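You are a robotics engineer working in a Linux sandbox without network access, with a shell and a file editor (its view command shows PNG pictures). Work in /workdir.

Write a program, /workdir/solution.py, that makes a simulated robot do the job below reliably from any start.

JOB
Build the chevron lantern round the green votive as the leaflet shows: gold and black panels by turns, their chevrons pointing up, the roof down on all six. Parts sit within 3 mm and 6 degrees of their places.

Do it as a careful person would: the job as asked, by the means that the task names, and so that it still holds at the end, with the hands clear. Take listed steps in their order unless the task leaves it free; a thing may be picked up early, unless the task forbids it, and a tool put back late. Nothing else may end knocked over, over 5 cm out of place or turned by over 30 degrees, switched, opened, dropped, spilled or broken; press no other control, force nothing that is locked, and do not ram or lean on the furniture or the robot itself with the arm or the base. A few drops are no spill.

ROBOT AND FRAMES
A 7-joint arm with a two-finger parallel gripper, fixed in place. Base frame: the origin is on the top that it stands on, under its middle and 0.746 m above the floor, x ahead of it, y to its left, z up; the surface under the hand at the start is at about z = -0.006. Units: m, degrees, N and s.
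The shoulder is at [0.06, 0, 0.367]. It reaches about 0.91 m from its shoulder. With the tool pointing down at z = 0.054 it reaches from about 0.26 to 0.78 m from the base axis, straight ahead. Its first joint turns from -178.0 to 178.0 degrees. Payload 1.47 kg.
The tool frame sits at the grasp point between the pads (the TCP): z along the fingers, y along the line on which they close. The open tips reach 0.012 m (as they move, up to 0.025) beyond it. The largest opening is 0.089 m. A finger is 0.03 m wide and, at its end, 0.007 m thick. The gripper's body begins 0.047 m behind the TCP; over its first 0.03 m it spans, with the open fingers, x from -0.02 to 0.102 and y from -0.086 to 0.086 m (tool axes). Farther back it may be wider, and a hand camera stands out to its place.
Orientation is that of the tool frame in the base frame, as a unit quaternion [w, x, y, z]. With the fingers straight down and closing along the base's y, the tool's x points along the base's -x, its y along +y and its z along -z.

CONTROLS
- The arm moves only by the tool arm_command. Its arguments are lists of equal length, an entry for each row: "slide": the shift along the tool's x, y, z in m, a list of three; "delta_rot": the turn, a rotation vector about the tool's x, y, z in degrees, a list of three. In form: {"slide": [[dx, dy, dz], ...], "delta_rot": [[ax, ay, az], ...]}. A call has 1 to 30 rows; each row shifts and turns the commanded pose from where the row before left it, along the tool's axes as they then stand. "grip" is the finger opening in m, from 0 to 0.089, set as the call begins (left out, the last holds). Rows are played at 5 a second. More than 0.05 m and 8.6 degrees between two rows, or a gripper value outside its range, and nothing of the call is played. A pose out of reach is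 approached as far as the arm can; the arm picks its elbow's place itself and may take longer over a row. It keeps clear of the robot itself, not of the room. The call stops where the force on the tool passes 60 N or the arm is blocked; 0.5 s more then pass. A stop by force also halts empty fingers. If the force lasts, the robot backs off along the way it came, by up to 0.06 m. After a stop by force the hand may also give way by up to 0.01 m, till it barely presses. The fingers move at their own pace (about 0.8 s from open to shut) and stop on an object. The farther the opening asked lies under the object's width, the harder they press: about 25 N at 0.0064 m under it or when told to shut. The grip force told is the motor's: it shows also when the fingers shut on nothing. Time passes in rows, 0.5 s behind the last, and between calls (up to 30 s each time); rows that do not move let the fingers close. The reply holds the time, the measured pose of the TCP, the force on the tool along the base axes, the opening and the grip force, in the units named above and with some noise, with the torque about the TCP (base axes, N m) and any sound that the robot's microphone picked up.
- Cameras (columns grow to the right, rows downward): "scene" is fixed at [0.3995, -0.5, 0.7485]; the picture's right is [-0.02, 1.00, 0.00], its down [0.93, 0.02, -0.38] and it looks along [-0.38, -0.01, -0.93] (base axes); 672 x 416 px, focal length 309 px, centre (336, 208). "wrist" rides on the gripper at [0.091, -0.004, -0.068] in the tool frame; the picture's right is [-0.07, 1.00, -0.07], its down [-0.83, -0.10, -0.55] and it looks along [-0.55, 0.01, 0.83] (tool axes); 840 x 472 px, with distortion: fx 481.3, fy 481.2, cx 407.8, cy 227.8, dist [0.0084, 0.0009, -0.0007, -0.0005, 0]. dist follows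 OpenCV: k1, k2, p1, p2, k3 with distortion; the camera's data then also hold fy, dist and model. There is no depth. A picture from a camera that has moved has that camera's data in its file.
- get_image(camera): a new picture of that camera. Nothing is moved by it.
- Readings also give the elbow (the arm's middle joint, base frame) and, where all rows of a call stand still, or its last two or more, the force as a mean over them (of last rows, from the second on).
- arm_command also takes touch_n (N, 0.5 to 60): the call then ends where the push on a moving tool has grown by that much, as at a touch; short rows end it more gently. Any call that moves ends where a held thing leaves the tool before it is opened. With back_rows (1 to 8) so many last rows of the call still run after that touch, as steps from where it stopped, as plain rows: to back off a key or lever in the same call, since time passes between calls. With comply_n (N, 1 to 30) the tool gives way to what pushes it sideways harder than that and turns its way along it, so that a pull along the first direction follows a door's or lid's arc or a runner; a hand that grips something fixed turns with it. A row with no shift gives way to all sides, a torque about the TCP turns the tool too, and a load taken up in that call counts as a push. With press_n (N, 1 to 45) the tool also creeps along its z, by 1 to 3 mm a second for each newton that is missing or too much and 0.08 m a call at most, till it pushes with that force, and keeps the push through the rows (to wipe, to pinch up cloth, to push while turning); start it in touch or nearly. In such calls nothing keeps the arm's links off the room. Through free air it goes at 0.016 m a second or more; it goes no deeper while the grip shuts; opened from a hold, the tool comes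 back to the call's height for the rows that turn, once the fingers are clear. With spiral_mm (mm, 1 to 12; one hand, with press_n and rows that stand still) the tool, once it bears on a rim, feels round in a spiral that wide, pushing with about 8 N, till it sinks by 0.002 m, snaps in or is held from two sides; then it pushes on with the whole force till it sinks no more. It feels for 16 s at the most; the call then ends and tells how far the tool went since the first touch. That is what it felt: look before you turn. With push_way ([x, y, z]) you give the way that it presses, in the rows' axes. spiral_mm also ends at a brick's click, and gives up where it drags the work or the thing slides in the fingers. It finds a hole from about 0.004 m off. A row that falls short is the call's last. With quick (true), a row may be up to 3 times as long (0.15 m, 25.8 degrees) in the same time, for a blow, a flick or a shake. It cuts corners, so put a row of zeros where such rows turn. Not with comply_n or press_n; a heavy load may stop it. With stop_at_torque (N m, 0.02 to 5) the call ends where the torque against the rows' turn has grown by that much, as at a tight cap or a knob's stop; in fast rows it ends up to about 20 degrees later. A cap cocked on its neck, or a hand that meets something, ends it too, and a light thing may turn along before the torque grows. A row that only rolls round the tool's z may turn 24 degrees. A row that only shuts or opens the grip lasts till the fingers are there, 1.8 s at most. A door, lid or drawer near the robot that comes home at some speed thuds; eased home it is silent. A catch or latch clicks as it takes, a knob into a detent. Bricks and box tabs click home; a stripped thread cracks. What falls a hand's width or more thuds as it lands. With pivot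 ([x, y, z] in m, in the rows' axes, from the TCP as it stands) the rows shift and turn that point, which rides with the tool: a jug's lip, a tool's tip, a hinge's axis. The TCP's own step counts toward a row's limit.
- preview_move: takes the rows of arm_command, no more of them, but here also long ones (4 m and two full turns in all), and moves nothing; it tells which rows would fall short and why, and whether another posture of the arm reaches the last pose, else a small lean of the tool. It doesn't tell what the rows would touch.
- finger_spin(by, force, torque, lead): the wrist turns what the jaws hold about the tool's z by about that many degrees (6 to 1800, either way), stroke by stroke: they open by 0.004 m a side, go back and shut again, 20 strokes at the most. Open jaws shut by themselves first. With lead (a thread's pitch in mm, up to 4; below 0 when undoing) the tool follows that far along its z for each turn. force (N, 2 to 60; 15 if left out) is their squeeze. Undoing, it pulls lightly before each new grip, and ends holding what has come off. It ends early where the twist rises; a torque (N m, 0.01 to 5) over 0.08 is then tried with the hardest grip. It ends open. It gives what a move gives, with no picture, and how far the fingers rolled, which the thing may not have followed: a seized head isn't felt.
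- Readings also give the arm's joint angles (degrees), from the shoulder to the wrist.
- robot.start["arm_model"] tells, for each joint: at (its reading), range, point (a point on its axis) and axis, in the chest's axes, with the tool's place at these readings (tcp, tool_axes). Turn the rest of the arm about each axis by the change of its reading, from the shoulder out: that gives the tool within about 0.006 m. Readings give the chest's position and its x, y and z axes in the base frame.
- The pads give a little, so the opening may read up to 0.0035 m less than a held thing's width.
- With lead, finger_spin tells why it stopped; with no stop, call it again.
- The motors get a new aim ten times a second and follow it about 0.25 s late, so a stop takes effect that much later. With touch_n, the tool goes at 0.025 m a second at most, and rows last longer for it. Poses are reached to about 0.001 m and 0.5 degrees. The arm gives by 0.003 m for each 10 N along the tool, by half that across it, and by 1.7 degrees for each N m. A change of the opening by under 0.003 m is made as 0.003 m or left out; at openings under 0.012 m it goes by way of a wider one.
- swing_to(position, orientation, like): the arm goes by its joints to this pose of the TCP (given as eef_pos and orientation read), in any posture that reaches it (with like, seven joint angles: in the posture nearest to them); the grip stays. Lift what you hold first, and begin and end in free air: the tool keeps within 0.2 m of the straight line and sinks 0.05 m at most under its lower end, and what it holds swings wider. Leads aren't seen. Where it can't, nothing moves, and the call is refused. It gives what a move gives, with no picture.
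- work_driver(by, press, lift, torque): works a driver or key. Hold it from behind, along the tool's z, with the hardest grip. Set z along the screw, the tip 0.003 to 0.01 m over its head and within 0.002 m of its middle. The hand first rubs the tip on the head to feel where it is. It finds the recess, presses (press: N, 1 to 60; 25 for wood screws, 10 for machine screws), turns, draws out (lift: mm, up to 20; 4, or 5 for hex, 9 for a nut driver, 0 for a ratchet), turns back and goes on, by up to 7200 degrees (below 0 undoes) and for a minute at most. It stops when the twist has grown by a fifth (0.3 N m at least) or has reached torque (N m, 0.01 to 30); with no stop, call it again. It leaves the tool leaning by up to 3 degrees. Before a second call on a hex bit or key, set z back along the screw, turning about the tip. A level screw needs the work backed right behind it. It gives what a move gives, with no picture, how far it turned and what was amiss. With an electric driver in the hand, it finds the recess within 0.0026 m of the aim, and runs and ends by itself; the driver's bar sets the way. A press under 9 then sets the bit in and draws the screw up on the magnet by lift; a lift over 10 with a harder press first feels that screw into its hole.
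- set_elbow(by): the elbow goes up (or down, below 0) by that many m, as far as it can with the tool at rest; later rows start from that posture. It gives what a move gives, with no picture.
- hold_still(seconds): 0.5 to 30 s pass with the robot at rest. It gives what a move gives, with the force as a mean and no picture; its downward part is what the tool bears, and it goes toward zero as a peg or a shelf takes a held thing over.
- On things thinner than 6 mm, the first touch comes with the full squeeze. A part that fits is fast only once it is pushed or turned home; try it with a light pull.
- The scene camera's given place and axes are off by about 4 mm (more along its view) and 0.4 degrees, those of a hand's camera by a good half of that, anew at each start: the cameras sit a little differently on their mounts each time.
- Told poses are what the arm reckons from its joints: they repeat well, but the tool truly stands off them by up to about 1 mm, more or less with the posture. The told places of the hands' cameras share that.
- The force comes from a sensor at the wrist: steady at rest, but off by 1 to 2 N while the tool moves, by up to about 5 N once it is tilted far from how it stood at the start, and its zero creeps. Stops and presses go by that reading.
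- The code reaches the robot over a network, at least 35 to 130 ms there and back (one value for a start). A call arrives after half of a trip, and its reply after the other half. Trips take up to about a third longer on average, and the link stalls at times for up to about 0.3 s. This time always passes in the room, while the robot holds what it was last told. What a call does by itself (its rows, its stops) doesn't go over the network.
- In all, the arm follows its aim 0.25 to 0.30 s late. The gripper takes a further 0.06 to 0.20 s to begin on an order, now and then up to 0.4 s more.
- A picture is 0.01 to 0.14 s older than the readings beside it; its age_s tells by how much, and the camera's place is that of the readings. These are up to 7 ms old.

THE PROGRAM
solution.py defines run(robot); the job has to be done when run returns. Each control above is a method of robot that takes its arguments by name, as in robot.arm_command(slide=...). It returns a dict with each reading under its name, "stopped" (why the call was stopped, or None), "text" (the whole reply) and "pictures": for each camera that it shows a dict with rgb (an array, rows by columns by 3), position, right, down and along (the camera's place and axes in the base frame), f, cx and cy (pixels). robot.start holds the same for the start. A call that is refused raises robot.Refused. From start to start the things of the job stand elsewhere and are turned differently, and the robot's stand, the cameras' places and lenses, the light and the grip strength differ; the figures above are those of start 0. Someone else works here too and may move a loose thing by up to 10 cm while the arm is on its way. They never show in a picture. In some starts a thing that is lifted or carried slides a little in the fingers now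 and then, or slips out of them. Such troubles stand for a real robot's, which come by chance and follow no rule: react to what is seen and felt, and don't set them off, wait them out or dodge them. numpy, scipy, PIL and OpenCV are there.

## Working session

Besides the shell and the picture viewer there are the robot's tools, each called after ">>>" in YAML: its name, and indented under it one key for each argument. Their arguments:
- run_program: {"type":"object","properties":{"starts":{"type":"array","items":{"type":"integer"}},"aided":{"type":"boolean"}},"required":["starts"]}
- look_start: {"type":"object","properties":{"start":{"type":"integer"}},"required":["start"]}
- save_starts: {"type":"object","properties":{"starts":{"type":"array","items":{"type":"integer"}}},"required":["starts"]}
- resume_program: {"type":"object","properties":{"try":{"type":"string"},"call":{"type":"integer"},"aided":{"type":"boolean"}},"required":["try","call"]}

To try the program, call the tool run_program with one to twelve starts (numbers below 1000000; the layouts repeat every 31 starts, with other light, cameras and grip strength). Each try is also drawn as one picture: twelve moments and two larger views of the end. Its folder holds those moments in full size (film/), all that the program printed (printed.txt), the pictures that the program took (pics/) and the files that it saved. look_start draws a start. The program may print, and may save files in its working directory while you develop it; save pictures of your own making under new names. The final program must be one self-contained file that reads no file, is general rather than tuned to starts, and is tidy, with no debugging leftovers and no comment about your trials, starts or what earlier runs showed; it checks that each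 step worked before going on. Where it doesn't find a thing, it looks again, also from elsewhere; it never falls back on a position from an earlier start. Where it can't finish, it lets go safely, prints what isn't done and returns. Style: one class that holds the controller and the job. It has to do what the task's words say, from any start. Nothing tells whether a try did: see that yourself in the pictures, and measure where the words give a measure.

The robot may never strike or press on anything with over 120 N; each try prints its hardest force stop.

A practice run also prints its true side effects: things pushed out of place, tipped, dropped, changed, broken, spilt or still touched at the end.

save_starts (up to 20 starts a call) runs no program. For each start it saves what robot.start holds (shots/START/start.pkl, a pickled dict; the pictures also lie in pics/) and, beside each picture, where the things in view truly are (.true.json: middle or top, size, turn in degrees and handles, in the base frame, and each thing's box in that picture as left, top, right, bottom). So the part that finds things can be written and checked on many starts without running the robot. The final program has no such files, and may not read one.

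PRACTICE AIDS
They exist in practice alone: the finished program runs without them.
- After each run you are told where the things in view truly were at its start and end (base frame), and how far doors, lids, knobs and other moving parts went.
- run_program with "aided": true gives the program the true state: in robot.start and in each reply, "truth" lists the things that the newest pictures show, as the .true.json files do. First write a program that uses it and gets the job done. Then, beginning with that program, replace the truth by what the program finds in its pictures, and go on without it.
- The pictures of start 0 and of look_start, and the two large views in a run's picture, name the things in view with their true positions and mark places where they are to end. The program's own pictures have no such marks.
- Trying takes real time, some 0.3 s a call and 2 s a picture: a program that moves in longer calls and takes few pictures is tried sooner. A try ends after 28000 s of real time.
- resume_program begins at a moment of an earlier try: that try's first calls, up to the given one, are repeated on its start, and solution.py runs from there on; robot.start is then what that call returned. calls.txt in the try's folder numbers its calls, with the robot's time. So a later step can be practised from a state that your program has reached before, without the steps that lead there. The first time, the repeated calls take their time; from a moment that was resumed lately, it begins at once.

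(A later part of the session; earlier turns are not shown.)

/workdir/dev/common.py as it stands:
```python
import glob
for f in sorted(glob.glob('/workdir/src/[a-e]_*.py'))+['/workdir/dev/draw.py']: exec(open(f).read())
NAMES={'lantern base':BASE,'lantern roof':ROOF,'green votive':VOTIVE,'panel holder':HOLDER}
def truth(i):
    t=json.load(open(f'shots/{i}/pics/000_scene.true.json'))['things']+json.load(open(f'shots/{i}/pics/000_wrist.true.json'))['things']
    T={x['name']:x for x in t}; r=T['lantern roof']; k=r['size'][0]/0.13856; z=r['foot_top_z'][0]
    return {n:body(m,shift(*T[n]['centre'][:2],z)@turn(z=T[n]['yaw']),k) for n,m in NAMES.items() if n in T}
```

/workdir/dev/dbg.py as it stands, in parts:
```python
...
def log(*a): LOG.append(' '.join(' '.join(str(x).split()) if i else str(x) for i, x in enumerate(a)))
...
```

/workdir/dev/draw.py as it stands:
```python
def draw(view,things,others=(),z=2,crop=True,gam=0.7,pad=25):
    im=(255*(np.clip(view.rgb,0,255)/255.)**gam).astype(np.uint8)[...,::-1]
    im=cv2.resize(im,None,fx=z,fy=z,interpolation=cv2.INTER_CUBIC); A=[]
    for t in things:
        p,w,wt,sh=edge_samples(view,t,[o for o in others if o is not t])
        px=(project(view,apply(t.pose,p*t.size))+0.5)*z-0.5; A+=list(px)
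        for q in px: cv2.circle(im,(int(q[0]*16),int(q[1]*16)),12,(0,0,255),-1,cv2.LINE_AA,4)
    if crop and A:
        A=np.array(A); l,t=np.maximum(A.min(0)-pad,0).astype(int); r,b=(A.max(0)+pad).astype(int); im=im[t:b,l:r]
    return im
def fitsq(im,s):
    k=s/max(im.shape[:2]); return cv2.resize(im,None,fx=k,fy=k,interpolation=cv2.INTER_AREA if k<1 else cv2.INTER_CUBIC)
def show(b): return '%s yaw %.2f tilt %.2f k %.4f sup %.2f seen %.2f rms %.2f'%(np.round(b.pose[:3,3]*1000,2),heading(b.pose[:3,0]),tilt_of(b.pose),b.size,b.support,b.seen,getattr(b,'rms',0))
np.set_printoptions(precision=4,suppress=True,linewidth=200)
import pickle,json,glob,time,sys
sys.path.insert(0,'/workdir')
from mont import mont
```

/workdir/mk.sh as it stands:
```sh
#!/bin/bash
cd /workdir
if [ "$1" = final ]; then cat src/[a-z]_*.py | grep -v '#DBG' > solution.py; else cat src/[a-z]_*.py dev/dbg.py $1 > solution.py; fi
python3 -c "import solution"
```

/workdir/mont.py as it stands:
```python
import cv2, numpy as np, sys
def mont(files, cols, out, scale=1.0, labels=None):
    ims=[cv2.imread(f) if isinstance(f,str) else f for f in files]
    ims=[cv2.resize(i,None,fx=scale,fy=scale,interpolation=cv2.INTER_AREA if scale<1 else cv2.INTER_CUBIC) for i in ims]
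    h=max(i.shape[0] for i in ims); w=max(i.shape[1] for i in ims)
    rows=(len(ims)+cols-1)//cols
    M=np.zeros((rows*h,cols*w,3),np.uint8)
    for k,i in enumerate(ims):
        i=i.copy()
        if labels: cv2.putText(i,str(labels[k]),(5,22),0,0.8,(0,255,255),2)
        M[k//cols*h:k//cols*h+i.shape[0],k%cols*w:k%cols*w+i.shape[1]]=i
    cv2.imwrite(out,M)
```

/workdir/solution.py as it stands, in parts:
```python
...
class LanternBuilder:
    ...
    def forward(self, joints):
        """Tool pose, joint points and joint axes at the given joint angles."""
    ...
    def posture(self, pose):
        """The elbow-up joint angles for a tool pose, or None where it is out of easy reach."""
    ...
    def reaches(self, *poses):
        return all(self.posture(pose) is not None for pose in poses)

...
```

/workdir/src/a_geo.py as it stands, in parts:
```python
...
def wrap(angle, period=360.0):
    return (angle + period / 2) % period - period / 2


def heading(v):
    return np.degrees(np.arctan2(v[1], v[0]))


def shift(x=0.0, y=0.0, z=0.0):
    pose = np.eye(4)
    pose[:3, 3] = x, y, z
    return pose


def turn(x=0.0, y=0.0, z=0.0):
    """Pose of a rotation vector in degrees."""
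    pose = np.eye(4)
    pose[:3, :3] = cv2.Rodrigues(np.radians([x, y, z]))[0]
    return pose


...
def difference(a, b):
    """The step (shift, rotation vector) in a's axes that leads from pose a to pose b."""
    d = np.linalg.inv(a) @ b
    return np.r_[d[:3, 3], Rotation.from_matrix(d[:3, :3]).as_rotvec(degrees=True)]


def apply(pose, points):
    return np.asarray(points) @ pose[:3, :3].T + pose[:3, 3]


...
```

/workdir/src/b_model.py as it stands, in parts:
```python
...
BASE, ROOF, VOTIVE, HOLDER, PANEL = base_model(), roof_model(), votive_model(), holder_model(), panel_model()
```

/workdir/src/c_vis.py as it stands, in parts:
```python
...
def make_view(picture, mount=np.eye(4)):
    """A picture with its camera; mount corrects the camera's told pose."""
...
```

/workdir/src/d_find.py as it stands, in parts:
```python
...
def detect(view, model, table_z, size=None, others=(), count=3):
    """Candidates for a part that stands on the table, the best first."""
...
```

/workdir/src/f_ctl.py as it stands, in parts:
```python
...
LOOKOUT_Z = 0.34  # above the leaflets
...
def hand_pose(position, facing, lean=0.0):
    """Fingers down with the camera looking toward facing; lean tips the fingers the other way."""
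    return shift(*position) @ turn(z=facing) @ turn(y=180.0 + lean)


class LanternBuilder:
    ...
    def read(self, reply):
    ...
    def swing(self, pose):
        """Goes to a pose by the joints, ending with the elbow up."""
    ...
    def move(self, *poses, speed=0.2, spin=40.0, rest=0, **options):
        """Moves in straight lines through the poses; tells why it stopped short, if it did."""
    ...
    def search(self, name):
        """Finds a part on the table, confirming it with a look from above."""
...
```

```bash
cd /workdir && cat > dev/calls.py <<'E'
import pickle,sys,glob
d=sorted(glob.glob('/workdir/runs/'+sys.argv[1]))[-1]
c=pickle.load(open(d+'/rec.pkl','rb'))
for i,(n,k,o) in list(enumerate(c))[int(sys.argv[2]):int(sys.argv[3])]:
    if n=='get_image': print(i,n); continue
    print(i,n,{a:(b if a!='slide' else len(b)) if a not in('position','like') else [round(x,2) for x in b] for a,b in k.items() if a not in('delta_rot','orientation')}, o if isinstance(o,str) else (o['time'],o['eef_pos'],o['joint angles'],o['force'],o['finger_gap']) if 'eef_pos' in o else '', (o['text'][:int(sys.argv[4])] if len(sys.argv)>4 and not isinstance(o,str) else ''))
E
python3 dev/calls.py 012_start11 143 151 400; python3 dev/calls.py 012_start1 33 40
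```

```text
143 get_image
144 get_image
145 arm_command {'slide': 9} (263.5, [0.6125, 0.28, 0.34], [38.3, 10.4, -11.8, 114.6, 4.7, 24.9, -3.3], [1.3, -0.1, 1.6], 0.02) time: 263.5
eef_pos: [0.6125, 0.28, 0.34]
orientation: [-0.061, 0.939, 0.225, 0.255]
force: [1.3, -0.1, 1.6]
mean force: [1.61, 0.24, 1.62]
torque: [-0.03, 0.28, 0.04]
finger_gap: 0.02
grip_force: 0.1
joint angles: [38.3, 10.4, -11.8, 114.6, 4.7, 24.9, -3.3]
elbow: [0.1479, 0.0561, 0.646]
joints allow a turn about the tool's z of: [210.0, -180.0]
chest position: [-0.0003, -0.0, 0.367]
chest axes: 
146 get_image
147 arm_command {'slide': 13, 'grip': 0.06} (266.2, [0.6736, 0.3121, 0.3395], [31.7, 54.3, -14.5, 34.4, 11.7, 91.0, 21.4], [0.8, -0.4, 0.4], 0.06) time: 266.2
eef_pos: [0.6736, 0.3121, 0.3395]
orientation: [-0.004, 1.0, 0.018, 0.009]
force: [0.8, -0.4, 0.4]
torque: [0.06, 0.13, 0.01]
finger_gap: 0.06
grip_force: 0.1
joint angles: [31.7, 54.3, -14.5, 34.4, 11.7, 91.0, 21.4]
elbow: [0.2951, 0.1301, 0.4971]
out of reach, approached as far as the arm can: row 6 (row 6: the arm is stretched; short by 0.003 m and 1.0 degrees)
joints allow a turn a
148 get_image
149 arm_command {'slide': 2} (267.2, [0.6739, 0.3126, 0.2948], [33.8, 50.4, -14.7, 49.0, 11.4, 80.4, 20.5], [0.6, -0.5, 0.5], 0.06) time: 267.2
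eef_pos: [0.6739, 0.3126, 0.2948]
orientation: [-0.004, 1.0, 0.018, 0.01]
force: [0.6, -0.5, 0.5]
torque: [0.07, 0.11, 0.01]
finger_gap: 0.06
grip_force: 0.1
joint angles: [33.8, 50.4, -14.7, 49.0, 11.4, 80.4, 20.5]
elbow: [0.282, 0.1331, 0.515]
joints allow a turn about the tool's z of: [160.0, -210.0]
chest position: [-0.0003, -0.0, 0.367]
chest axes: [[1.0, 0.0, 0.0], [0.0, 1.0, 0.0
150 arm_command {'slide': 7, 'touch_n': 4} (269.3, [0.6744, 0.3131, 0.2599], [34.4, 50.6, -14.5, 54.5, 11.5, 74.9, 20.2], [0.8, -0.5, 0.5], 0.06) time: 269.3
eef_pos: [0.6744, 0.3131, 0.2599]
orientation: [-0.004, 1.0, 0.018, 0.01]
force: [0.8, -0.5, 0.5]
torque: [0.06, 0.13, 0.0]
finger_gap: 0.06
grip_force: 0.1
joint angles: [34.4, 50.6, -14.5, 54.5, 11.5, 74.9, 20.2]
elbow: [0.2811, 0.135, 0.5139]
joints allow a turn about the tool's z of: [160.0, -210.0]
chest position: [-0.0003, -0.0, 0.367]
chest axes: [[1.0, 0.0, 0.0], [0.0, 1.0, 0.0
33 arm_command {'slide': 5} (60.2, [0.157, -0.315, 0.3406], [-76.7, -37.0, 3.3, 150.0, 2.6, 56.9, -2.1], [0.0, -0.2, 0.2], 0.0799) 
34 get_image
35 arm_command {'slide': 11, 'grip': 0.03} (64.2, [0.0666, -0.211, 0.1996], [-90.6, -46.8, 3.3, 176.5, 3.0, 50.3, -11.4], [0.0, -0.2, 0.0], 0.0299) 
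36 swing_to {'position': [0.07, -0.21, 0.2], 'like': [-88.14, -46.75, 0.0, 176.66, -0.03, 50.08, -9.09]} it found no way there; nothing moved 
```

```bash
cd /workdir && python3 -c "
import pickle
c=pickle.load(open('runs/012_start11/rec.pkl','rb'))
o=c[147][2]; print({k:v for k,v in o.items() if k not in('truth','text','pictures')})
print(c[0][2]['arm_model']['range'])
c=pickle.load(open('runs/012_start9/rec.pkl','rb'))
for i in range(25,34):
    n,k,o=c[i]; print(i,n,o.get('time'),o.get('eef_pos'),o.get('force'),[ (t['centre']) for t in o['truth'] if 'votive' in t['name']])
"
cat > dev/e6.py <<'E'

def _run(robot):
    b = LanternBuilder(robot)
    b.move(shift(z=LOOKOUT_Z + 0.05 - b.aim[2, 3]) @ b.aim)
    def P(r, z, bear, twist, lean): return hand_pose(apply(turn(z=bear), [r, 0, z]) + [0.06, 0, 0], bear + 180 + twist, lean)
    first = True
    for bear in (0, -90):
      b.swing(P(0.42, 0.39, bear, 0, 0))
      for twist, lean in ((0, 0), (0, -10), (0, -20), (0, -30), (0, 15), (45, 0), (45, -20), (90, 0), (90, -20), (130, 0)):
        res = []
        for z in (0.05, 0.1, 0.15, 0.2, 0.26, 0.34):
            path = [b.aim, P(0.4, z, bear, twist, lean)] + [P(r, z, bear, twist, lean) for r in np.arange(0.33, 0.045, -0.01)]
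            rows = [difference(p, q) for p, q in zip(path, path[1:])]
            o = robot.preview_move(slide=[r[:3].tolist() for r in rows], delta_rot=[r[3:].tolist() for r in rows])
            if first: log({k: v for k, v in o.items() if k not in ('truth', 'pictures')}); first = False
            import re
            m = re.search(r'rows? (\d+)', o['text'])
            w = re.search(r'row \d+: ([a-z 0-9]+)', o['text'])
            res.append('%.2f %s' % (0.33 - 0.01 * (int(m.group(1)) - 3), w and w.group(1)[-14:]) if m else 'all')
        log(bear, twist, lean, res)
E
./mk.sh dev/e6.py
```

```text
{'stopped': None, 'time': 266.2, 'eef_pos': [0.6736, 0.3121, 0.3395], 'orientation': [-0.004, 1.0, 0.018, 0.009], 'force': [0.8, -0.4, 0.4], 'torque': [0.06, 0.13, 0.01], 'finger_gap': 0.06, 'grip_force': 0.1, 'joint angles': [31.7, 54.3, -14.5, 34.4, 11.7, 91.0, 21.4], 'elbow': [0.2951, 0.1301, 0.4971], 'out of reach, approached as far as the arm can': 'row 6 (row 6: the arm is stretched; short by 0.003 m and 1.0 degrees)', "joints allow a turn about the tool's z of": [160.0, -200.0], 'chest position': [-0.0003, -0.0, 0.367], 'chest axes': [[1.0, 0.0, 0.0], [0.0, 1.0, 0.0], [0.0, 0.0, 1.0]]}
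[[-175.0, 175.0], [-116.0, 118.0], [-175.0, 175.0], [-3.0, 181.0], [-175.0, 175.0], [-95.0, 178.0], [-175.0, 175.0]]
25 arm_command 54.0 [0.4627, -0.0937, 0.3401] [0.2, -0.4, 0.0] [[0.449, -0.255, 0.022]]
26 get_image None None None [[0.449, -0.255, 0.022]]
27 arm_command 57.7 [0.4488, -0.2552, 0.1297] [0.1, 0.0, 0.2] [[0.449, -0.255, 0.022]]
28 get_image None None None [[0.449, -0.255, 0.022]]
29 arm_command 58.8 [0.4494, -0.2546, 0.085] [0.3, -0.2, 0.2] [[0.513, -0.223, 0.022]]
30 arm_command 60.5 [0.4502, -0.2552, 0.0684] [0.3, 0.0, 0.7] [[0.512, -0.225, 0.022]]
31 arm_command 62.4 [0.4495, -0.2548, 0.0683] [0.2, 0.3, 0.1] [[0.511, -0.259, 0.022]]
32 arm_command 65.6 [0.5066, -0.1029, 0.1686] [0.0, 0.2, 0.1] [[0.511, -0.259, 0.022]]
33 get_image None None None [[0.511, -0.259, 0.022]]
```

>>> run_program:
  starts: [8]
  aided: true

```text
start 8: the program ran to its end; ended at 19 s after 123 calls; force stops 0; side effects: none; picture: runs/013_start8/film.png
truly, at the start (base frame, m): green votive middle [0.664, -0.062, 0.027], turned -147.0 degrees; gold chevron panel middle [0.343, 0.086, 0.055], turned -27.0 degrees; black chevron panel middle [0.319, 0.039, 0.055], turned -27.0 degrees; gold chevron panel middle [0.251, 0.073, 0.055], turned -27.0 degrees; black chevron panel middle [0.228, 0.026, 0.055], turned -27.0 degrees; gold chevron panel middle [0.296, -0.008, 0.055], turned -27.0 degrees; black chevron panel middle [0.274, 0.12, 0.055], turned -27.0 degrees; lantern roof middle [0.751, 0.078, 0.026], turned -44.0 degrees; lantern base middle [0.517, 0.016, 0.007], turned -43.0 degrees; panel holder middle [0.284, 0.054, 0.007], turned -27.0 degrees; lantern leaflet middle [0.504, 0.363, 0.126], turned -15.0 degrees
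truly, at the end (base frame, m): green votive middle [0.664, -0.062, 0.027], turned -147.0 degrees; gold chevron panel middle [0.343, 0.086, 0.055], turned -27.0 degrees; black chevron panel middle [0.319, 0.039, 0.055], turned -27.0 degrees; gold chevron panel middle [0.251, 0.073, 0.055], turned -27.0 degrees; black chevron panel middle [0.228, 0.026, 0.055], turned -27.0 degrees; gold chevron panel middle [0.296, -0.008, 0.055], turned -27.0 degrees; black chevron panel middle [0.274, 0.12, 0.055], turned -27.0 degrees; lantern roof middle [0.751, 0.078, 0.026], turned -44.0 degrees
```

```bash
cd /workdir && grep -v '^  look' $(ls -d runs/* | tail -1)/log.txt | cut -c1-1500
```

```text
{'stopped': None, 'text': "would fall short: row 22, 23, 24, 25, 26, 27, 28, 29, 30 (row 22: the arm would meet the robot's body; short by 0.01 m and 0.0 degrees; no clear posture reaches the last pose from here)", 'would fall short': "row 22, 23, 24, 25, 26, 27, 28, 29, 30 (row 22: the arm would meet the robot's body; short by 0.01 m and 0.0 degrees; no clear posture reaches the last pose from here)"}
0 0 0 ['0.14 meet the robot', '0.17 4 at its end ', '0.18 4 at its end ', '0.14 joint 2', '0.13 meet the robot', '0.09 meet the robot']
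0 0 -10 ['0.13 meet the robot', '0.14 meet the robot', '0.12 joint 2', '0.11 meet the robot', '0.11 meet the robot', '0.08 meet the robot']
0 0 -20 ['0.11 4 at its end ', '0.10 meet the robot', '0.09 meet the robot', '0.10 meet the robot', '0.10 meet the robot', '0.08 meet the robot']
0 0 -30 ['0.09 meet the robot', '0.10 meet the robot', '0.09 meet the robot', '0.08 meet the robot', '0.08 meet the robot', '0.08 meet the robot']
0 0 15 ['0.17 meet the robot', '0.19 joint 4', '0.24 4 at its end ', '0.22 joint 2', '0.17 meet the robot', '0.13 meet the robot']
0 45 0 ['0.14 meet the robot', '0.18 4 at its end ', '0.18 4 at its end ', '0.14 joint 2', '0.12 meet the robot', '0.12 meet the robot']
0 45 -20 ['0.13 meet the robot', '0.13 meet the robot', '0.13 4 at its end ', '0.11 meet the robot', '0.10 meet the robot', '0.10 meet the robot']
0 90 0 ['0.17 meet the robot', '0.17 4 at its end ', '0.18 4 at its end ', '0.15 meet the robot', '0.15 meet the robot', '0.15 meet the robot']
0 90 -20 ['0.17 meet the robot', '0.17 4 at its end ', '0.16 meet the robot', '0.15 meet the robot', '0.15 meet the robot', '0.15 meet the robot']
0 130 0 ['0.15 meet the robot', '0.17 4 at its end ', '0.18 4 at its end ', '0.14 joint 2', '0.13 meet the robot', '0.13 meet the robot']
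-90 0 0 ['0.15 meet the robot', '0.19 meet the robot', '0.21 meet the robot', '0.18 meet the robot', '0.13 meet the robot', '0.09 meet the robot']
-90 0 -10 ['0.15 4 at its end ', '0.15 meet the robot', '0.16 4 at its end ', '0.13 meet the robot', '0.11 meet the robot', '0.08 meet the robot']
-90 0 -20 ['0.14 meet the robot', '0.15 meet the robot', '0.11 meet the robot', '0.10 meet the robot', '0.10 meet the robot', '0.08 meet the robot']
-90 0 -30 ['0.14 meet the robot', '0.15 meet the robot', '0.08 meet the robot', '0.08 meet the robot', '0.08 meet the robot', '0.08 meet the robot']
-90 0 15 ['0.17 meet the robot', '0.18 meet the robot', '0.27 4 at its end ', '0.26 meet the robot', '0.20 meet the robot', '0.13 meet the robot']
-90 45 0 ['0.19 4 at its end ', '0.19 meet the robot', '0.21 meet the robot', '0.18 meet the robot', '0.12 meet the robot', '0.12 meet the robot']
-90 45 -20 ['0.18 meet the robot', '0.18 meet the robot', '0.12 meet the robot', '0.11 meet the robot', '0.10 meet the robot', '0.11 meet the robot']
-90 90 0 ['0.21 meet the robot', '0.19 meet the robot', '0.21 meet the robot', '0.18 meet the robot', '0.15 meet the robot', '0.14 meet the robot']
-90 90 -20 ['0.21 meet the robot', '0.19 meet the robot', '0.16 meet the robot', '0.15 meet the robot', '0.15 meet the robot', '0.14 meet the robot']
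-90 130 0 ['0.20 meet the robot', '0.19 meet the robot', '0.21 meet the robot', '0.18 meet the robot', '0.13 meet the robot', '0.13 meet the robot']
```

```bash
cd /workdir && for s in 2 3 7 9 10 11; do echo == $s; grep -E 'held panel| down at|^ B| C ' runs/012_start$s/log.txt | sed -E 's/held panel .* sup/H/; s/seen.*rms//' | grep -v -E 'votive|roof' | paste - - - - | sed -E 's/\t B (\w+) [^\t]*\t C (\[[^]]*\])[^\t]*/ \1 \2/' | cut -c1-200; done
```

```text
== 2
H 0.96  0.41 [ 0.01 -0.46 0.11 -0.05 -0.12 -0.01] None [-1.4 -0.1 1.3]	 down at [ 0.72 -0.04 0.66 -0. 0.03 0.07] [0.1 0.4 0.5]
H 0.98  0.43 [ 0.24 0.3 0.11 -0.11 -0.1 0.02] None [-0.6 0.4 0.5]	 down at [ 0.85 0.54 0.38 0.1 -0.02 0.17] [-0.1 -0.6 1.1]
H 0.91  0.42 [ 0.15 0.02 0.07 -0.26 -0.05 0. ] None [-0.1 -0.7 0.3]	 down at [ 0.19 0.49 -0.33 0.11 -0.01 0.07] [-0.6 0.9 0.5]
H 0.94  0.30 [ 0.76 -0.87 0.03 -0.3 0.05 -0.05] None [-0.9 -1.3 0.6]	 down at [ 0.31 -0.15 -0. -0.03 0.1 -0. ] [-0.6 0.7 0.3]
H 0.94  0.31 [ 0.75 -0.14 0.05 -0.2 0.03 0. ] None [-3.2 -0.6 1. ]	 down at [ 0.77 0.48 0.35 -0.18 0.09 -0.15] [1. 0. 0.8]
H 0.89  0.37 [ 0.07 -0.3 0.12 -0.2 -0.11 -0.01] None [-0.1 0.6 -0.3]	 down at [ 0.62 -0.21 0.27 -0.14 0.05 0.14] [0.1 0.1 0.7]
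== 3
H 0.89  0.45 [ 0.04 -0.01 0.04 -0.07 -0.03 -0.1 ] None [-1. -0.3 0.1]	 down at [ 0.2 -0.48 0.87 0.06 -0.24 0.1 ] [0.1 0.5 0.5]
H 0.87  0.49 [ 0.18 0. 0.02 0.02 0.01 -0.11] None [-0.4 0.5 -0.1]	 down at [ 0.36 -0.36 -0.2 -0.04 -0.19 -0.06] [0.5 0.2 0.4]
H 0.86  0.46 [ 0.42 0.22 -0.01 0.12 0.08 -0.06] None [ 0.2 -0.1 -0.1]	 down at [ 0.57 0.1 -0.03 -0.08 -0.09 0.04] [-0.3 0.2 0.5]
H 0.86  0.41 [ 0.39 0.17 0.02 0.08 0.04 -0.01] None [-0.2 -2.6 0.5]	 down at [ 0.27 0.09 -0.06 0. 0. -0. ] [-0.2 0.3 0.4]
H 0.89  0.41 [ 0.34 0.26 0.02 -0.02 0.07 -0.15] None [-0.5 -0.3 -0.2]	 down at [ 0.53 -0.11 0.28 -0.11 -0.18 0.08] [-0.2 0. 0.8]
H 0.93  0.37 [ 0.21 0.38 0.05 0.06 -0.03 -0.06] None [-0.3 0.5 -0.1]	 down at [ 0.3 -0.34 0.44 -0.22 0.04 0.03] [-0.3 0.4 0.9]
== 7
H 0.85  0.50 [ 0.5 0.48 0.04 -0.07 0.05 0.01] None [-0.3 -0.3 0.1]	 down at [ 0.28 -0.24 0.39 -0.09 0.09 0.08] [0. 0.1 0.5]
H 0.75  0.56 [ 0.58 -0.01 0.07 -0.06 -0.01 0.14] None [-0.5 0. 0.2]	 down at [ 0.69 0.02 -0.08 0.1 -0.21 0.06] [0. 0. 0.6]
H 0.81  0.52 [ 0.31 0.41 0.04 0.07 -0.02 0.02] None [-0.1 -0.1 0. ]	 down at [ 0.35 -0.32 0.27 -0.24 -0.02 -0.04] [-0.4 0.8 0.8]
H 0.77  0.54 [ 0.65 -0.14 0.01 -0.26 0.11 0.19] None [ 0.2 -0.6 -0.2]	 down at [ 0.53 0.15 0.05 -0.2 -0.12 0.04] [-0.5 0.1 0.3]
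H 0.76  0.55 [ 0.66 -0.25 0.01 -0.27 0.12 0.08] None [-0.4 -0.7 0.1]	 down at [ 0.49 -0.04 0.1 0.02 0.11 0.15] [0.3 0.2 1.1]
H 0.77  0.53 [ 0.45 0.63 -0.01 -0.06 0.11 0.09] None [-0.3 -0.4 0.4]	 down at [ 0.14 -0.57 -0.38 -0.11 0. 0.06] [ 0.1 -0.8 0.9]
== 9
H 0.79  0.57 [-0.03 -0.24 0.05 -0.03 -0.02 -0.3 ] None [-1.3 -0.3 -0.4]	 down at [ 0.18 -0.14 1.09 0.11 0.02 -0.23] [0. 0.3 0.2]
H 0.78  0.60 [-0.08 0.25 0.09 0.22 -0.12 -0.18] None [-1.4 1.1 0. ]	 down at [ 0.2 -0.28 0.54 -0.02 0.01 0.05] [-0.1 0. 0.4]
H 0.69  0.66 [ 0.36 0.19 0.06 -0.12 -0.04 -0.06] None [ 0.5 1.9 -0.1]	 down at [ 0.13 -0.04 0.52 -0. -0.19 0.1 ] [-0.7 0. 0.1]
H 0.79  0.50 [-0.34 0.24 0.03 0.07 -0.04 -0.14] None [ 0.3 0.6 -0.4]	 down at [ 0.3 0.23 0.38 0.15 0.02 -0.11] [-0.1 0. 0.6]
H 0.71  0.60 [ 0.87 0.24 -0.01 0.24 0.1 -0.1 ] None [-0.7 -0.3 0.1]	 down at [ 0.45 0.22 0.46 0.32 -0.07 -0.18] [0. 0.1 0.1]
== 10
H 0.83  0.53 [ 0.54 -0.21 0.03 -0.28 0. 0.43] STOP [-0.5 -0.3 -0.3]	 down at [ 0.54 0.3 -5.65 0.16 -0.2 0.01] [ 0. -0.3 0.8]
H 0.79  0.54 [ 0.22 0.16 0.03 -0.2 0.02 0.09] None [ 0.2 -0.6 -0.1]	 down at [ 0.57 -0.05 -0.27 -0.06 0.05 0.12] [ 0.3 -0.4 0.5]
H 0.79  0.55 [-0.02 0.07 0.05 -0.21 -0.04 -0.04] None [ 0.1 -0.8 0.2]	 down at [ 0.31 -0.06 -0.18 -0.06 -0.04 -0.11] [-0.2 -0.3 0.6]
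H 0.80  0.48 [0.03 0.78 0.02 0.13 0.02 0.03] STOP [ 0.1 -0.5 -0.2]	 down at [ 0.49 0.14 -4.39 0. -0.14 -0.04] [0.3 0.2 0.4]
H 0.82  0.48 [ 0.65 -0.14 0.03 -0.25 -0.03 -0.12] STOP [-2.4 -1.4 1. ]	 down at [ 0.89 -0.34 -4.86 0.05 -0.36 -0.13] [-0.4 -0.9 0.4]
H 0.77  0.54 [ 0. 0.46 0.04 0.21 -0. 0.2 ] None [ 0. -0.8 -0.2]	 down at [ 0.8 -0.37 -2.04 -0.16 -0.18 0.02] [ 0. -1. 0.7]
== 11
H 0.81  0.53 [-0.23 0.39 0.01 0.06 0.01 -0.17] None [ 0.2 -0.7 -0.1]	 down at [0.38 0.36 1.04 0.17 0.05 0.03] [ 0.7 -0.3 0.4]
H 0.75  0.62 [ 0.06 -0.04 0.05 0.03 -0.02 0.11] None [ 0.9 -0.2 -0.1]	 down at [ 0.51 -0.37 0.34 -0.02 0.01 0.18] [ 2.1 -0.4 0.3]
H 0.82  0.52 [ 0.07 0.23 -0.02 -0.04 0.08 -0.08] None [ 0.9 -0.3 -0.2]	 down at [ 0.25 0.07 0.56 -0.15 -0.05 0.07] [ 0.6 -0.1 0.7]
H 0.86  0.43 [-0.17 0.08 -0.03 0.05 0.13 -0.32] None [ 0.8 -0.4 -0.3]	 down at [ 0.56 0.34 0.26 0.14 -0.12 -0.02] [0.8 0.5 0.5]
H 0.90  0.42 [-0.27 0.22 0.04 -0.03 -0.02 0.08] None [ 1.1 -0.1 -0.2]	 down at [ 0.7 -0.21 0.16 -0.21 -0.19 -0.02] [ 1. -0.4 0.6]
H 0.90  0.41 [ 0.13 -0.28 0.01 -0.04 0.04 -0.13] None [-0.3 0.6 0.4]	 down at [ 0.22 -0.4 0.23 0.13 -0.03 0.06] [1.2 0.1 0.8]
```

```bash
cd /workdir && cat > dev/held.py <<'E'
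import pickle,sys,glob,numpy as np
from scipy.spatial.transform import Rotation
for d in sorted(glob.glob('/workdir/runs/'+sys.argv[1])):
  c=pickle.load(open(d+'/rec.pkl','rb')); print(d.split('/')[-1]); last=None
  for i,(n,k,o) in enumerate(c):
    if isinstance(o,str) or 'eef_pos' not in o or 'truth' not in o: continue
    if o['grip_force']<5: 
        last=None; continue
    R=Rotation.from_quat(np.roll(o['orientation'],-1)).as_matrix(); p=np.array(o['eef_pos'])
    T=[t for t in o['truth'] if t['name'] in('green votive','lantern roof') or 'chevron panel' in t['name']]
    if not T: continue
    t=min(T,key=lambda t:np.linalg.norm(t['centre']-p-R[:,2]*0.04))
    v=np.r_[(t['centre']-p)@R*1000,t['tilt']]
    if last is None: first=v; t0=o['time']
    elif np.abs(v-last).max()>1.6: print('  ',i,t['name'],'t+%.1f'%(o['time']-t0),'z%.3f'%p[2],(v-first).round(1),'gap',o['finger_gap'],(o['stopped'] or '')[:90])
    last=v
E
python3 dev/held.py '012_*'
```

```text
012_start1
012_start10
   45 gold chevron panel t+5.2 z0.152 [0.4 0.6 6.1 0. ] gap 0.0031 
   47 gold chevron panel t+7.1 z0.135 [-0.6  0.5  6.6  5. ] gap 0.0031 
   50 gold chevron panel t+14.3 z0.118 [-0.2 -0.1  6.4  0. ] gap 0.0031 stopped in row 16: the force on the tool changed by as much as was asked; the commanded po
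   64 gold chevron panel t+6.9 z0.134 [0.2 0.3 0.3 5. ] gap 0.0031 
   67 gold chevron panel t+15.0 z0.112 [ 0.4  0.8 -0.1  0. ] gap 0.0031 stopped in row 21: the force on the tool changed by as much as was asked; the commanded po
   81 gold chevron panel t+8.3 z0.134 [-0.4  0.9 -0.1  5. ] gap 0.0031 
   84 gold chevron panel t+16.4 z0.112 [-0.1 -0.3  0.1  0. ] gap 0.0031 stopped in row 21: the force on the tool changed by as much as was asked; the commanded po
   96 black chevron panel t+6.4 z0.152 [ 0.2 -0.4  4.6  0. ] gap 0.0031 
   98 black chevron panel t+8.3 z0.134 [-0.1 -0.6  4.6  5. ] gap 0.0031 
   101 black chevron panel t+15.5 z0.116 [ 0.2 -0.1  4.3  0. ] gap 0.0031 stopped in row 16: the force on the tool changed by as much as was asked; the commanded po
   113 black chevron panel t+5.2 z0.153 [ 0.4 -0.2  4.7  0. ] gap 0.0031 
   115 black chevron panel t+7.1 z0.135 [ 0.3 -0.9  4.5  5. ] gap 0.0031 
   118 black chevron panel t+14.6 z0.117 [0.3 0.2 4.9 0. ] gap 0.0031 stopped in row 17: the force on the tool changed by as much as was asked; the commanded po
   130 black chevron panel t+5.6 z0.153 [-0.2 -0.8  1.6  0. ] gap 0.0031 
   132 black chevron panel t+7.5 z0.134 [-0.4 -0.2  1.7  5. ] gap 0.0031 
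   135 black chevron panel t+15.4 z0.114 [-0.3 -0.9  2.2  0. ] gap 0.0031 stopped in row 20: the force on the tool changed by as much as was asked; the commanded po
   153 lantern roof t+1.8 z0.354 [-38.    0.3  86.3   0. ] gap 0.0 
   155 lantern roof t+3.3 z0.326 [-31.2  -0.8  64.7   0. ] gap 0.0 
   156 lantern roof t+8.1 z0.302 [-20.8  -1.6  42.8   0. ] gap 0.0 
012_start11
   50 gold chevron panel t+7.6 z0.121 [ 0.8 -0.6  0.2  5. ] gap 0.0027 
   53 gold chevron panel t+15.4 z0.100 [ 0.2 -0.4 -0.3  0. ] gap 0.0027 stopped in row 19: the force on the tool changed by as much as was asked; the commanded po
   67 gold chevron panel t+7.1 z0.120 [-0.4  0.7  0.8  5. ] gap 0.0027 
   70 gold chevron panel t+14.9 z0.099 [0.3 0.6 0.1 0. ] gap 0.0027 stopped in row 19: the force on the tool changed by as much as was asked; the commanded po
   84 gold chevron panel t+8.9 z0.121 [0.  0.1 0.4 5. ] gap 0.0027 
   87 gold chevron panel t+16.8 z0.100 [ 0.1 -0.4 -0.   0. ] gap 0.0027 stopped in row 19: the force on the tool changed by as much as was asked; the commanded po
   101 black chevron panel t+8.9 z0.121 [-0.1 -0.2  0.2  5. ] gap 0.0027 
   104 black chevron panel t+16.8 z0.101 [-0.2  0.1  0.2  0. ] gap 0.0027 stopped in row 19: the force on the tool changed by as much as was asked; the commanded po
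   118 black chevron panel t+8.0 z0.121 [-0.3  0.6  0.4  5. ] gap 0.0027 
   121 black chevron panel t+15.7 z0.100 [ 0.1 -0.   0.1  0. ] gap 0.0027 stopped in row 19: the force on the tool changed by as much as was asked; the commanded po
   135 black chevron panel t+6.9 z0.121 [ 0.9 -0.2  0.3  5. ] gap 0.0027 
   138 black chevron panel t+14.8 z0.100 [ 0.2 -0.1  0.1  0. ] gap 0.0027 stopped in row 20: the force on the tool changed by as much as was asked; the commanded po
   152 lantern roof t+1.3 z0.353 [-0.1 -0.9 93.1  0. ] gap 0.0 
   154 lantern roof t+2.8 z0.327 [ 3.  -2.6 67.3  0. ] gap 0.0 
   155 lantern roof t+7.6 z0.303 [ 3.4 -2.3 43.3  0. ] gap 0.0 
012_start2
   51 gold chevron panel t+7.3 z0.129 [-0.1 -0.1  0.3  5. ] gap 0.0028 
   54 gold chevron panel t+15.7 z0.107 [ 0.2 -0.   0.1  0. ] gap 0.0028 stopped in row 21: the force on the tool changed by as much as was asked; the commanded po
   68 gold chevron panel t+7.8 z0.129 [ 0.5 -0.1  0.1  5. ] gap 0.0028 
   71 gold chevron panel t+15.8 z0.107 [ 0.2  0.1 -0.1  0. ] gap 0.0028 stopped in row 20: the force on the tool changed by as much as was asked; the commanded po
   85 gold chevron panel t+8.4 z0.128 [ 0.4 -0.8  0.4  5. ] gap 0.0028 
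   88 gold chevron panel t+16.6 z0.106 [-0.2 -0.8  0.1  0. ] gap 0.0028 stopped in row 20: the force on the tool changed by as much as was asked; the commanded po
   102 black chevron panel t+8.4 z0.128 [ 0.7  0.3 -0.1  5. ] gap 0.0028 
   105 black chevron panel t+16.4 z0.107 [0.1 0.4 0.1 0. ] gap 0.0028 stopped in row 20: the force on the tool changed by as much as was asked; the commanded po
   119 black chevron panel t+7.8 z0.128 [ 0.3 -0.4  0.4  5. ] gap 0.0028 
   122 black chevron panel t+16.2 z0.106 [0.7 0.5 0.1 0. ] gap 0.0028 stopped in row 21: the force on the tool changed by as much as was asked; the commanded po
   136 black chevron panel t+7.6 z0.129 [ 0.1 -0.1  0.2  5. ] gap 0.0028 
   139 black chevron panel t+15.9 z0.107 [0.1 0.7 0.  0. ] gap 0.0028 stopped in row 21: the force on the tool changed by as much as was asked; the commanded po
012_start3
   47 gold chevron panel t+7.4 z0.124 [-0.2 -0.6 -0.2  5. ] gap 0.0033 
   50 gold chevron panel t+15.8 z0.101 [ 0.2  0.6 -0.1  0. ] gap 0.0033 stopped in row 21: the force on the tool changed by as much as was asked; the commanded po
   64 gold chevron panel t+7.7 z0.125 [-0.2  0.   0.7  5. ] gap 0.0033 
   67 gold chevron panel t+15.9 z0.102 [-0.6  0.3  0.1  0. ] gap 0.0033 stopped in row 20: the force on the tool changed by as much as was asked; the commanded po
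   81 gold chevron panel t+8.8 z0.124 [ 0.6  0.8 -0.5  5. ] gap 0.0033 
   84 gold chevron panel t+17.0 z0.102 [ 0.5 -0.  -0.2  0. ] gap 0.0033 stopped in row 20: the force on the tool changed by as much as was asked; the commanded po
   98 black chevron panel t+8.7 z0.124 [-0.   0.4  0.3  5. ] gap 0.0033 
   101 black chevron panel t+17.1 z0.102 [ 0.5 -0.   0.2  0. ] gap 0.0033 stopped in row 21: the force on the tool changed by as much as was asked; the commanded po
   115 black chevron panel t+7.7 z0.124 [-0.5  0.6 -0.2  5. ] gap 0.0033 
   118 black chevron panel t+16.1 z0.102 [ 0.   0.4 -0.2  0. ] gap 0.0033 stopped in row 21: the force on the tool changed by as much as was asked; the commanded po
   132 black chevron panel t+8.1 z0.124 [-0.3  0.2  0.1  5. ] gap 0.0033 
   135 black chevron panel t+16.4 z0.102 [ 0.2 -0.3 -0.4  0. ] gap 0.0033 stopped in row 21: the force on the tool changed by as much as was asked; the commanded po
012_start7
   45 gold chevron panel t+7.4 z0.133 [-0.2  0.3  0.9  5. ] gap 0.0032 
   48 gold chevron panel t+16.0 z0.109 [-0.6 -0.  -0.2  0. ] gap 0.0032 stopped in row 22: the force on the tool changed by as much as was asked; the commanded po
   62 gold chevron panel t+7.4 z0.132 [-0.4  0.2  0.3  5. ] gap 0.0032 
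   65 gold chevron panel t+15.9 z0.109 [-0.9  0.3  0.2  0. ] gap 0.0032 stopped in row 21: the force on the tool changed by as much as was asked; the commanded po
   79 gold chevron panel t+9.3 z0.133 [-0.2 -1.   1.1  5. ] gap 0.0032 
   82 gold chevron panel t+17.7 z0.109 [-0.1 -1.   0.2  0. ] gap 0.0032 stopped in row 21: the force on the tool changed by as much as was asked; the commanded po
   96 black chevron panel t+9.3 z0.132 [-0.6 -0.6  0.3  5. ] gap 0.0032 
   99 black chevron panel t+17.7 z0.109 [-0.9 -1.1  0.1  0. ] gap 0.0032 stopped in row 21: the force on the tool changed by as much as was asked; the commanded po
   113 black chevron panel t+7.9 z0.133 [-0.4 -0.   0.2  5. ] gap 0.0032 
   116 black chevron panel t+16.4 z0.109 [-0.7  0.5 -0.2  0. ] gap 0.0032 stopped in row 21: the force on the tool changed by as much as was asked; the commanded po
   130 black chevron panel t+7.6 z0.132 [0.7 0.1 0.1 5. ] gap 0.0032 
   133 black chevron panel t+16.2 z0.110 [0.7 0.6 0.6 0. ] gap 0.0032 stopped in row 22: the force on the tool changed by as much as was asked; the commanded po
   147 lantern roof t+1.3 z0.356 [-13.2  -0.   96.2   0. ] gap 0.0 
   149 lantern roof t+3.0 z0.329 [-6.2 -0.7 69.5  0. ] gap 0.0 
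   150 lantern roof t+7.7 z0.305 [-2.5 -0.7 45.8  0. ] gap 0.0 
012_start8
012_start9
   32 gold chevron panel t+3.2 z0.169 [-202.8  -21.1   72.3    3. ] gap 0.0 
   34 gold chevron panel t+4.7 z0.102 [-203.1  -22.3    5.2    3. ] gap 0.0 
   35 green votive t+8.8 z0.069 [-14.  181.3   0.6   0. ] gap 0.0 
   53 gold chevron panel t+8.0 z0.116 [-0.1 -0.6  0.1  5. ] gap 0.0029 
   56 gold chevron panel t+16.2 z0.094 [0.5 0.1 0.  0. ] gap 0.0029 stopped in row 21: the force on the tool changed by as much as was asked; the commanded po
   70 gold chevron panel t+7.0 z0.116 [-0.1 -1.4 -0.2  5. ] gap 0.0029 
   73 gold chevron panel t+15.1 z0.094 [ 0.3 -0.6  0.1  0. ] gap 0.0029 stopped in row 20: the force on the tool changed by as much as was asked; the commanded po
   87 gold chevron panel t+7.7 z0.116 [ 0.6  0.7 -0.1  5. ] gap 0.0029 
   90 gold chevron panel t+15.7 z0.095 [0.4 0.4 0.2 0. ] gap 0.0029 stopped in row 20: the force on the tool changed by as much as was asked; the commanded po
   104 black chevron panel t+7.3 z0.117 [-0.5  0.6 -0.2  5. ] gap 0.0029 
   107 black chevron panel t+15.3 z0.095 [ 0.2  0.3 -0.1  0. ] gap 0.0029 stopped in row 20: the force on the tool changed by as much as was asked; the commanded po
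   121 black chevron panel t+8.0 z0.116 [ 0.2 -0.9  0.2  5. ] gap 0.0029 
   124 black chevron panel t+16.1 z0.095 [-0.1 -0.2  0.3  0. ] gap 0.0029 stopped in row 20: the force on the tool changed by as much as was asked; the commanded po
```

```bash
cd /workdir && cat > dev/t4.py <<'E'
exec(open('dev/common.py').read())
for i in range(31):
    t=json.load(open(f'shots/{i}/pics/000_scene.true.json'))['things']+json.load(open(f'shots/{i}/pics/000_wrist.true.json'))['things']
    s=pickle.load(open(f'shots/{i}/start.pkl','rb'))
    T={x['name']:x for x in t}; sh=np.array([0.06,0])
    def rb(p): d=np.array(p[:2])-sh; return '%.3f@%4.0f'%(np.linalg.norm(d),heading(d))
    b=T['lantern base']['centre'] if 'lantern base' in T else detect(make_view(s['pictures']['scene']),BASE,-0.005)[0].pose[:3,3]
    P=[x for x in t if 'chevron panel' in x['name']]; R=[np.linalg.norm(np.array(x['centre'][:2])-sh) for x in P]; p=P[np.argmin(R)]
    print(i,'base',rb(b),'roof',rb(T['lantern roof']['centre']),'d%.2f'%np.linalg.norm(np.array(T['lantern roof']['centre'][:2])-b[:2]),'vot',rb(T['green votive']['centre']) if 'green votive' in T else '-','panel',rb(p['centre']),'tw %.0f'%wrap(p['yaw']-heading(np.array(p['centre'][:2])-sh),180),'max %.2f'%max(R),'hand',rb(s['eef_pos']))
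E
python3 dev/t4.py; python3 -c "
import pickle
c=pickle.load(open('runs/012_start10/rec.pkl','rb')); print(c[50][2]['stopped'])"; grep -h '^yellow \[' runs/012*/log.txt; grep -h calib runs/012*/log.txt
```

```text
0 base 0.454@ -71 roof 0.406@-111 d0.30 vot 0.280@ -67 panel 0.540@ -57 tw 41 max 0.68 hand 0.366@ -88
1 base 0.498@ -81 roof 0.754@ -76 d0.26 vot 0.659@ -90 panel 0.212@ -71 tw -8 max 0.31 hand 0.428@ -60
2 base 0.618@   8 roof 0.786@   8 d0.17 vot 0.630@  -3 panel 0.342@  31 tw -39 max 0.47 hand 0.341@   5
3 base 0.583@  37 roof 0.758@  31 d0.19 vot 0.539@  18 panel 0.284@  51 tw -34 max 0.42 hand 0.461@  52
4 base 0.660@ -38 roof 0.834@ -36 d0.18 vot 0.597@ -55 panel 0.435@ -20 tw -67 max 0.57 hand 0.412@  -5
5 base 0.670@  60 roof 0.833@  57 d0.17 vot 0.692@  46 panel 0.377@  64 tw -40 max 0.52 hand 0.448@  77
6 base 0.528@   9 roof 0.830@  12 d0.30 vot 0.724@   2 panel 0.374@  27 tw -51 max 0.51 hand 0.474@   6
7 base 0.417@  30 roof 0.733@  30 d0.32 vot 0.465@   6 panel 0.233@  58 tw -40 max 0.38 hand 0.475@  -8
8 base 0.457@   2 roof 0.695@   6 d0.24 vot 0.607@  -6 panel 0.170@   9 tw -36 max 0.30 hand 0.403@   0
9 base 0.458@ -13 roof 0.675@ -10 d0.22 vot 0.465@ -33 panel 0.184@  -9 tw -40 max 0.31 hand 0.321@ -39
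10 base 0.560@  32 roof 0.791@  26 d0.24 vot 0.635@   4 panel 0.290@  41 tw -41 max 0.43 hand 0.449@  58
11 base 0.492@  20 roof 0.692@  27 d0.21 vot 0.601@  11 panel 0.343@  48 tw -71 max 0.47 hand 0.405@ -15
12 base 0.580@ -13 roof 0.826@ -17 d0.25 vot 0.666@ -30 panel 0.327@  16 tw -5 max 0.42 hand 0.460@ -57
13 base 0.607@  43 roof 0.823@  28 d0.28 vot 0.639@  23 panel 0.422@  54 tw -21 max 0.53 hand 0.353@  54
14 base 0.544@  40 roof 0.713@  33 d0.18 vot 0.634@  21 panel 0.353@  61 tw -57 max 0.49 hand 0.522@  87
15 base 0.406@  17 roof 0.218@  40 d0.22 vot 0.434@  43 panel 0.571@   6 tw -7 max 0.68 hand 0.371@  16
16 base 0.532@  27 roof 0.838@  23 d0.31 vot 0.574@   5 panel 0.304@  27 tw -14 max 0.41 hand 0.478@ -21
17 base 0.434@ -65 roof 0.259@ -64 d0.17 vot 0.341@ -42 panel 0.568@ -58 tw 27 max 0.68 hand 0.450@ -75
18 base 0.652@  31 roof 0.845@  25 d0.21 vot 0.689@  13 panel 0.426@  39 tw -43 max 0.56 hand 0.403@   4
19 base 0.315@ -10 roof 0.197@  25 d0.19 vot 0.399@  19 panel 0.523@ -20 tw -10 max 0.63 hand 0.383@ -56
20 base 0.527@   2 roof 0.696@  -2 d0.17 vot 0.558@ -17 panel 0.313@  -4 tw 1 max 0.40 hand 0.428@   4
21 base 0.483@  31 roof 0.643@  25 d0.17 vot 0.432@  15 panel 0.242@  49 tw -28 max 0.38 hand 0.437@  68
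22 base 0.622@  44 roof 0.770@  36 d0.17 vot 0.559@  29 panel 0.398@  67 tw -47 max 0.53 hand 0.478@  25
23 base 0.466@ -38 roof 0.675@ -35 d0.21 vot 0.696@ -46 panel 0.208@ -48 tw -17 max 0.32 hand 0.481@ -30
24 base 0.596@  12 roof 0.844@  13 d0.25 vot 0.700@  -6 panel 0.342@  12 tw -8 max 0.46 hand 0.345@ -36
25 base 0.544@  34 roof 0.781@  38 d0.24 vot 0.643@  27 panel 0.389@  54 tw -30 max 0.51 hand 0.371@  51
26 base 0.636@  17 roof 0.791@  12 d0.16 vot 0.611@  -2 panel 0.400@  30 tw -44 max 0.54 hand 0.404@ -14
27 base 0.571@  41 roof 0.761@  32 d0.22 vot 0.698@  21 panel 0.258@  49 tw -61 max 0.39 hand 0.475@   7
28 base 0.494@  13 roof 0.748@  10 d0.26 vot 0.689@  -2 panel 0.307@  35 tw -26 max 0.44 hand 0.405@  16
29 base 0.581@  22 roof 0.770@  15 d0.21 vot 0.696@  -3 panel 0.401@  33 tw -35 max 0.52 hand 0.348@  17
30 base 0.527@  23 roof 0.752@  22 d0.23 vot 0.674@  12 panel 0.357@  40 tw -18 max 0.48 hand 0.486@  39
stopped in row 16: the force on the tool changed by as much as was asked; the commanded pose now lies on the row's line, as far along as the tool got
yellow [0.36 1.04 1.58 0.18 0.15 0.85]
yellow [1.22 0.32 0.18 1.05 0.29 1.14]
yellow [0.05 0.8 0.49 0.04 0.01 0.79]
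yellow [0.11 1.15 0.13 1.41 0.09 1.28]
yellow [1.05 0.34 1.22 0.3 1.04 0.2 ]
yellow [0.2 0.18 0.79 1.34 1.11 0.2 ]
yellow [1.03 0.28 1.8 0.04 0.75 0.11]
yellow [1.11 1.62 1.98 0.04 0.08 0.09]
calib [ 134.3 -491.3 -8.5] yaw 7.48 tilt 0.00 k 1.0899 sup 0.94 seen 1.00 rms 0.28 [ 0.49 3.22 0.35 0.05 -0.11 0.2 ]
calib [533.2 299.1 -2.4] yaw 24.39 tilt 0.00 k 1.0575 sup 0.98 seen 1.00 rms 0.26 [-2.64 -0.91 -3.96 -0.17 0.08 0.02]
calib [522. 169.9 -1.1] yaw 26.73 tilt 0.00 k 0.9422 sup 0.97 seen 1.00 rms 0.28 [ 2.24 3.01 -2.54 0.08 -0.01 0.01]
calib [671.6 90.5 -1.9] yaw 18.30 tilt 0.00 k 1.0046 sup 0.98 seen 1.00 rms 0.19 [-1.67 3.28 5.87 -0.08 0.34 -0.19]
calib [526.5 349.3 -8.7] yaw 38.17 tilt 0.00 k 1.0231 sup 0.99 seen 1.00 rms 0.13 [ 2.03 -1.48 -1.27 0.09 0.12 0.09]
calib [422.6 207.6 -8.2] yaw 55.94 tilt 0.00 k 1.0808 sup 0.98 seen 1.00 rms 0.17 [ 0.94 1. -0.34 0.02 -0.12 -0.04]
calib [516.2 16.3 -5.3] yaw 17.31 tilt 0.00 k 0.9613 sup 0.97 seen 1.00 rms 0.24 [-0.91 1.56 0.48 0.11 -0.06 0.03]
calib [ 504.4 -108.3 -17. ] yaw 23.12 tilt 0.00 k 0.9822 sup 0.41 seen 1.00 rms 0.63 [ 0.61 -3.61 -3.43 0.1 -0.38 0.32]
calib [ 506.4 -103.5 -9.3] yaw 23.46 tilt 0.00 k 0.9719 sup 0.97 seen 1.00 rms 0.31 [-0.89 3.44 -4.43 -0.02 0.06 0.15]
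```

```bash
cd /workdir && cat > dev/t5.py <<'E'
import pickle,sys
sys.path.insert(0,'/workdir')
from solution import *
b=LanternBuilder(SimpleNamespace(start=pickle.load(open('shots/8/start.pkl','rb'))))
def P(r, z, bear, twist, lean): return hand_pose(apply(turn(z=bear), [r, 0, z]) + [0.06, 0, 0], bear + 180 + twist, lean)
for tw,lean in ((0,0),(0,10),(0,20),(0,30),(0,40),(0,50),(30,20),(30,30),(30,40),(30,50)):
    o=[]
    for z in (0.06,0.11,0.15,0.2,0.27,0.34):
        R=[r for r in np.arange(0.6,0.95,0.005) if b.reaches(P(r,z,0,tw,lean))]
        o.append('%.3f'%max(R))
    print(tw,lean,o,b.posture(P(float(o[0])-0.001,0.06,0,tw,lean)).round(0), b.posture(P(0.6,0.17,0,tw,lean)))
for tw,lean in ((0,0),(36,-10),(36,-15),(36,-20)):
    print(tw,lean,[[ (lambda q: None if q is None else (int(q[1]),int(q[3])))(b.posture(P(r,z,0,tw,lean))) for z in (0.06,0.1,0.15,0.2)] for r in (0.17,0.2,0.23)])
_,p,a=b.forward(np.array([0,0,0,90,0,90,0.])); print(p.round(3),_[:3,3])
E
python3 dev/t5.py
```

```text
0 0 ['0.715', '0.720', '0.720', '0.715', '0.700', '0.680'] [-0. 75.  0. 41.  0. 63. -0.] [-0.01600985 35.0506674   0.00046579 94.7660165   0.01086504 50.1845251  -0.00668529]
0 10 ['0.755', '0.760', '0.760', '0.760', '0.745', '0.730'] [-0. 77.  0. 41.  0. 52. -0.] [ -0.01560924  29.66639324   0.00124229 106.94134472   0.01308157  33.39345076  -0.00973182]
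0 20 ['0.790', '0.795', '0.800', '0.800', '0.790', '0.775'] [-0. 79.  0. 41.  0. 40. -0.] [ -0.01586937  26.62528609   0.00323851 116.92936009   0.01919346  16.44631071  -0.01613113]
0 30 ['0.820', '0.830', '0.830', '0.835', '0.830', '0.815'] [-0. 83.  0. 38.  0. 29. -0.] [ -0.02364451  26.09982289   0.01442388 124.71818065   0.02981184  -0.81689431  -0.02808151]
0 40 ['0.840', '0.850', '0.855', '0.860', '0.860', '0.850'] [-0. 87.  0. 37.  0. 16. -0.] [ -0.04184843  28.26062146   0.03317527 130.14361403   0.02056065 -18.40308733  -0.02633065]
0 50 ['0.850', '0.860', '0.870', '0.880', '0.880', '0.880'] [-0. 92.  0. 36.  0.  3. -0.] [ -0.04199729  33.04424899   0.03010102 132.91552814   0.00401983 -35.95863094  -0.01469804]
30 20 ['0.780', '0.785', '0.790', '0.785', '0.780', '0.760'] [ -3.  79.   2.  40.  12.  44. -41.] [ -4.44338994  27.64104081   3.22453747 113.21146189  22.64674436  23.67510063 -51.36380384]
30 30 ['0.805', '0.810', '0.815', '0.815', '0.810', '0.800'] [ -5.  82.   5.  39.  21.  36. -49.] [ -8.44978769  26.83461864   8.72143238 117.2460213   48.40372833  15.11957822 -76.33502727]
30 40 ['0.820', '0.830', '0.835', '0.840', '0.840', '0.830'] [ -6.  83.   9.  41.  33.  27. -63.] None
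30 50 ['0.830', '0.845', '0.850', '0.855', '0.860', '0.855'] [ -8.  86.  16.  40.  47.  22. -82.] None
0 0 [[None, None, None, None], [None, None, None, None], [(6, 174), (-9, 176), (-27, 176), (-40, 173)]]
36 -10 [[(1, 177), None, None, (-49, 176)], [(4, 172), (-10, 175), (-27, 174), (-39, 171)], [(7, 167), (-5, 169), (-19, 169), (-30, 166)]]
36 -15 [[(2, 174), (-13, 177), (-31, 176), (-42, 172)], [(5, 169), (-7, 171), (-22, 171), (-33, 167)], [(8, 164), (-2, 165), (-15, 165), (-25, 162)]]
36 -20 [[(4, 171), (-9, 173), (-25, 172), (-36, 169)], [(7, 166), (-4, 167), (-17, 167), (-28, 164)], [(10, 160), (0, 161), (-11, 161), (-20, 159)]]
[[0.06  0.    0.367]
 [0.06  0.    0.367]
 [0.06  0.    0.66 ]
 [0.113 0.    0.66 ]
 [0.455 0.    0.737]
 [0.455 0.    0.737]
 [0.531 0.    0.64 ]] [0.5310736  0.00010259 0.49058931]
```

```bash
cd /workdir && cat > dev/pic.py <<'E'
import pickle,sys,glob,cv2,numpy as np
sys.path.insert(0,'/workdir')
from mont import mont
d=sorted(glob.glob('/workdir/runs/'+sys.argv[1]))[-1]
c=pickle.load(open(d+'/rec.pkl','rb'))
ids=[int(x) for x in sys.argv[2].split(',')]
ims=[(255*(cv2.imdecode(list(c[i][2]['pictures'].values())[-1]['rgb'],1)/255.)**0.7).astype(np.uint8)[...,::-1] for i in ids]
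mont(ims,int(sys.argv[3]),'/workdir/tmp/p.png',float(sys.argv[4]),ids)
E
python3 dev/pic.py 011_start0 60,67,101,135 2 0.9
```

```text
(no output)
```

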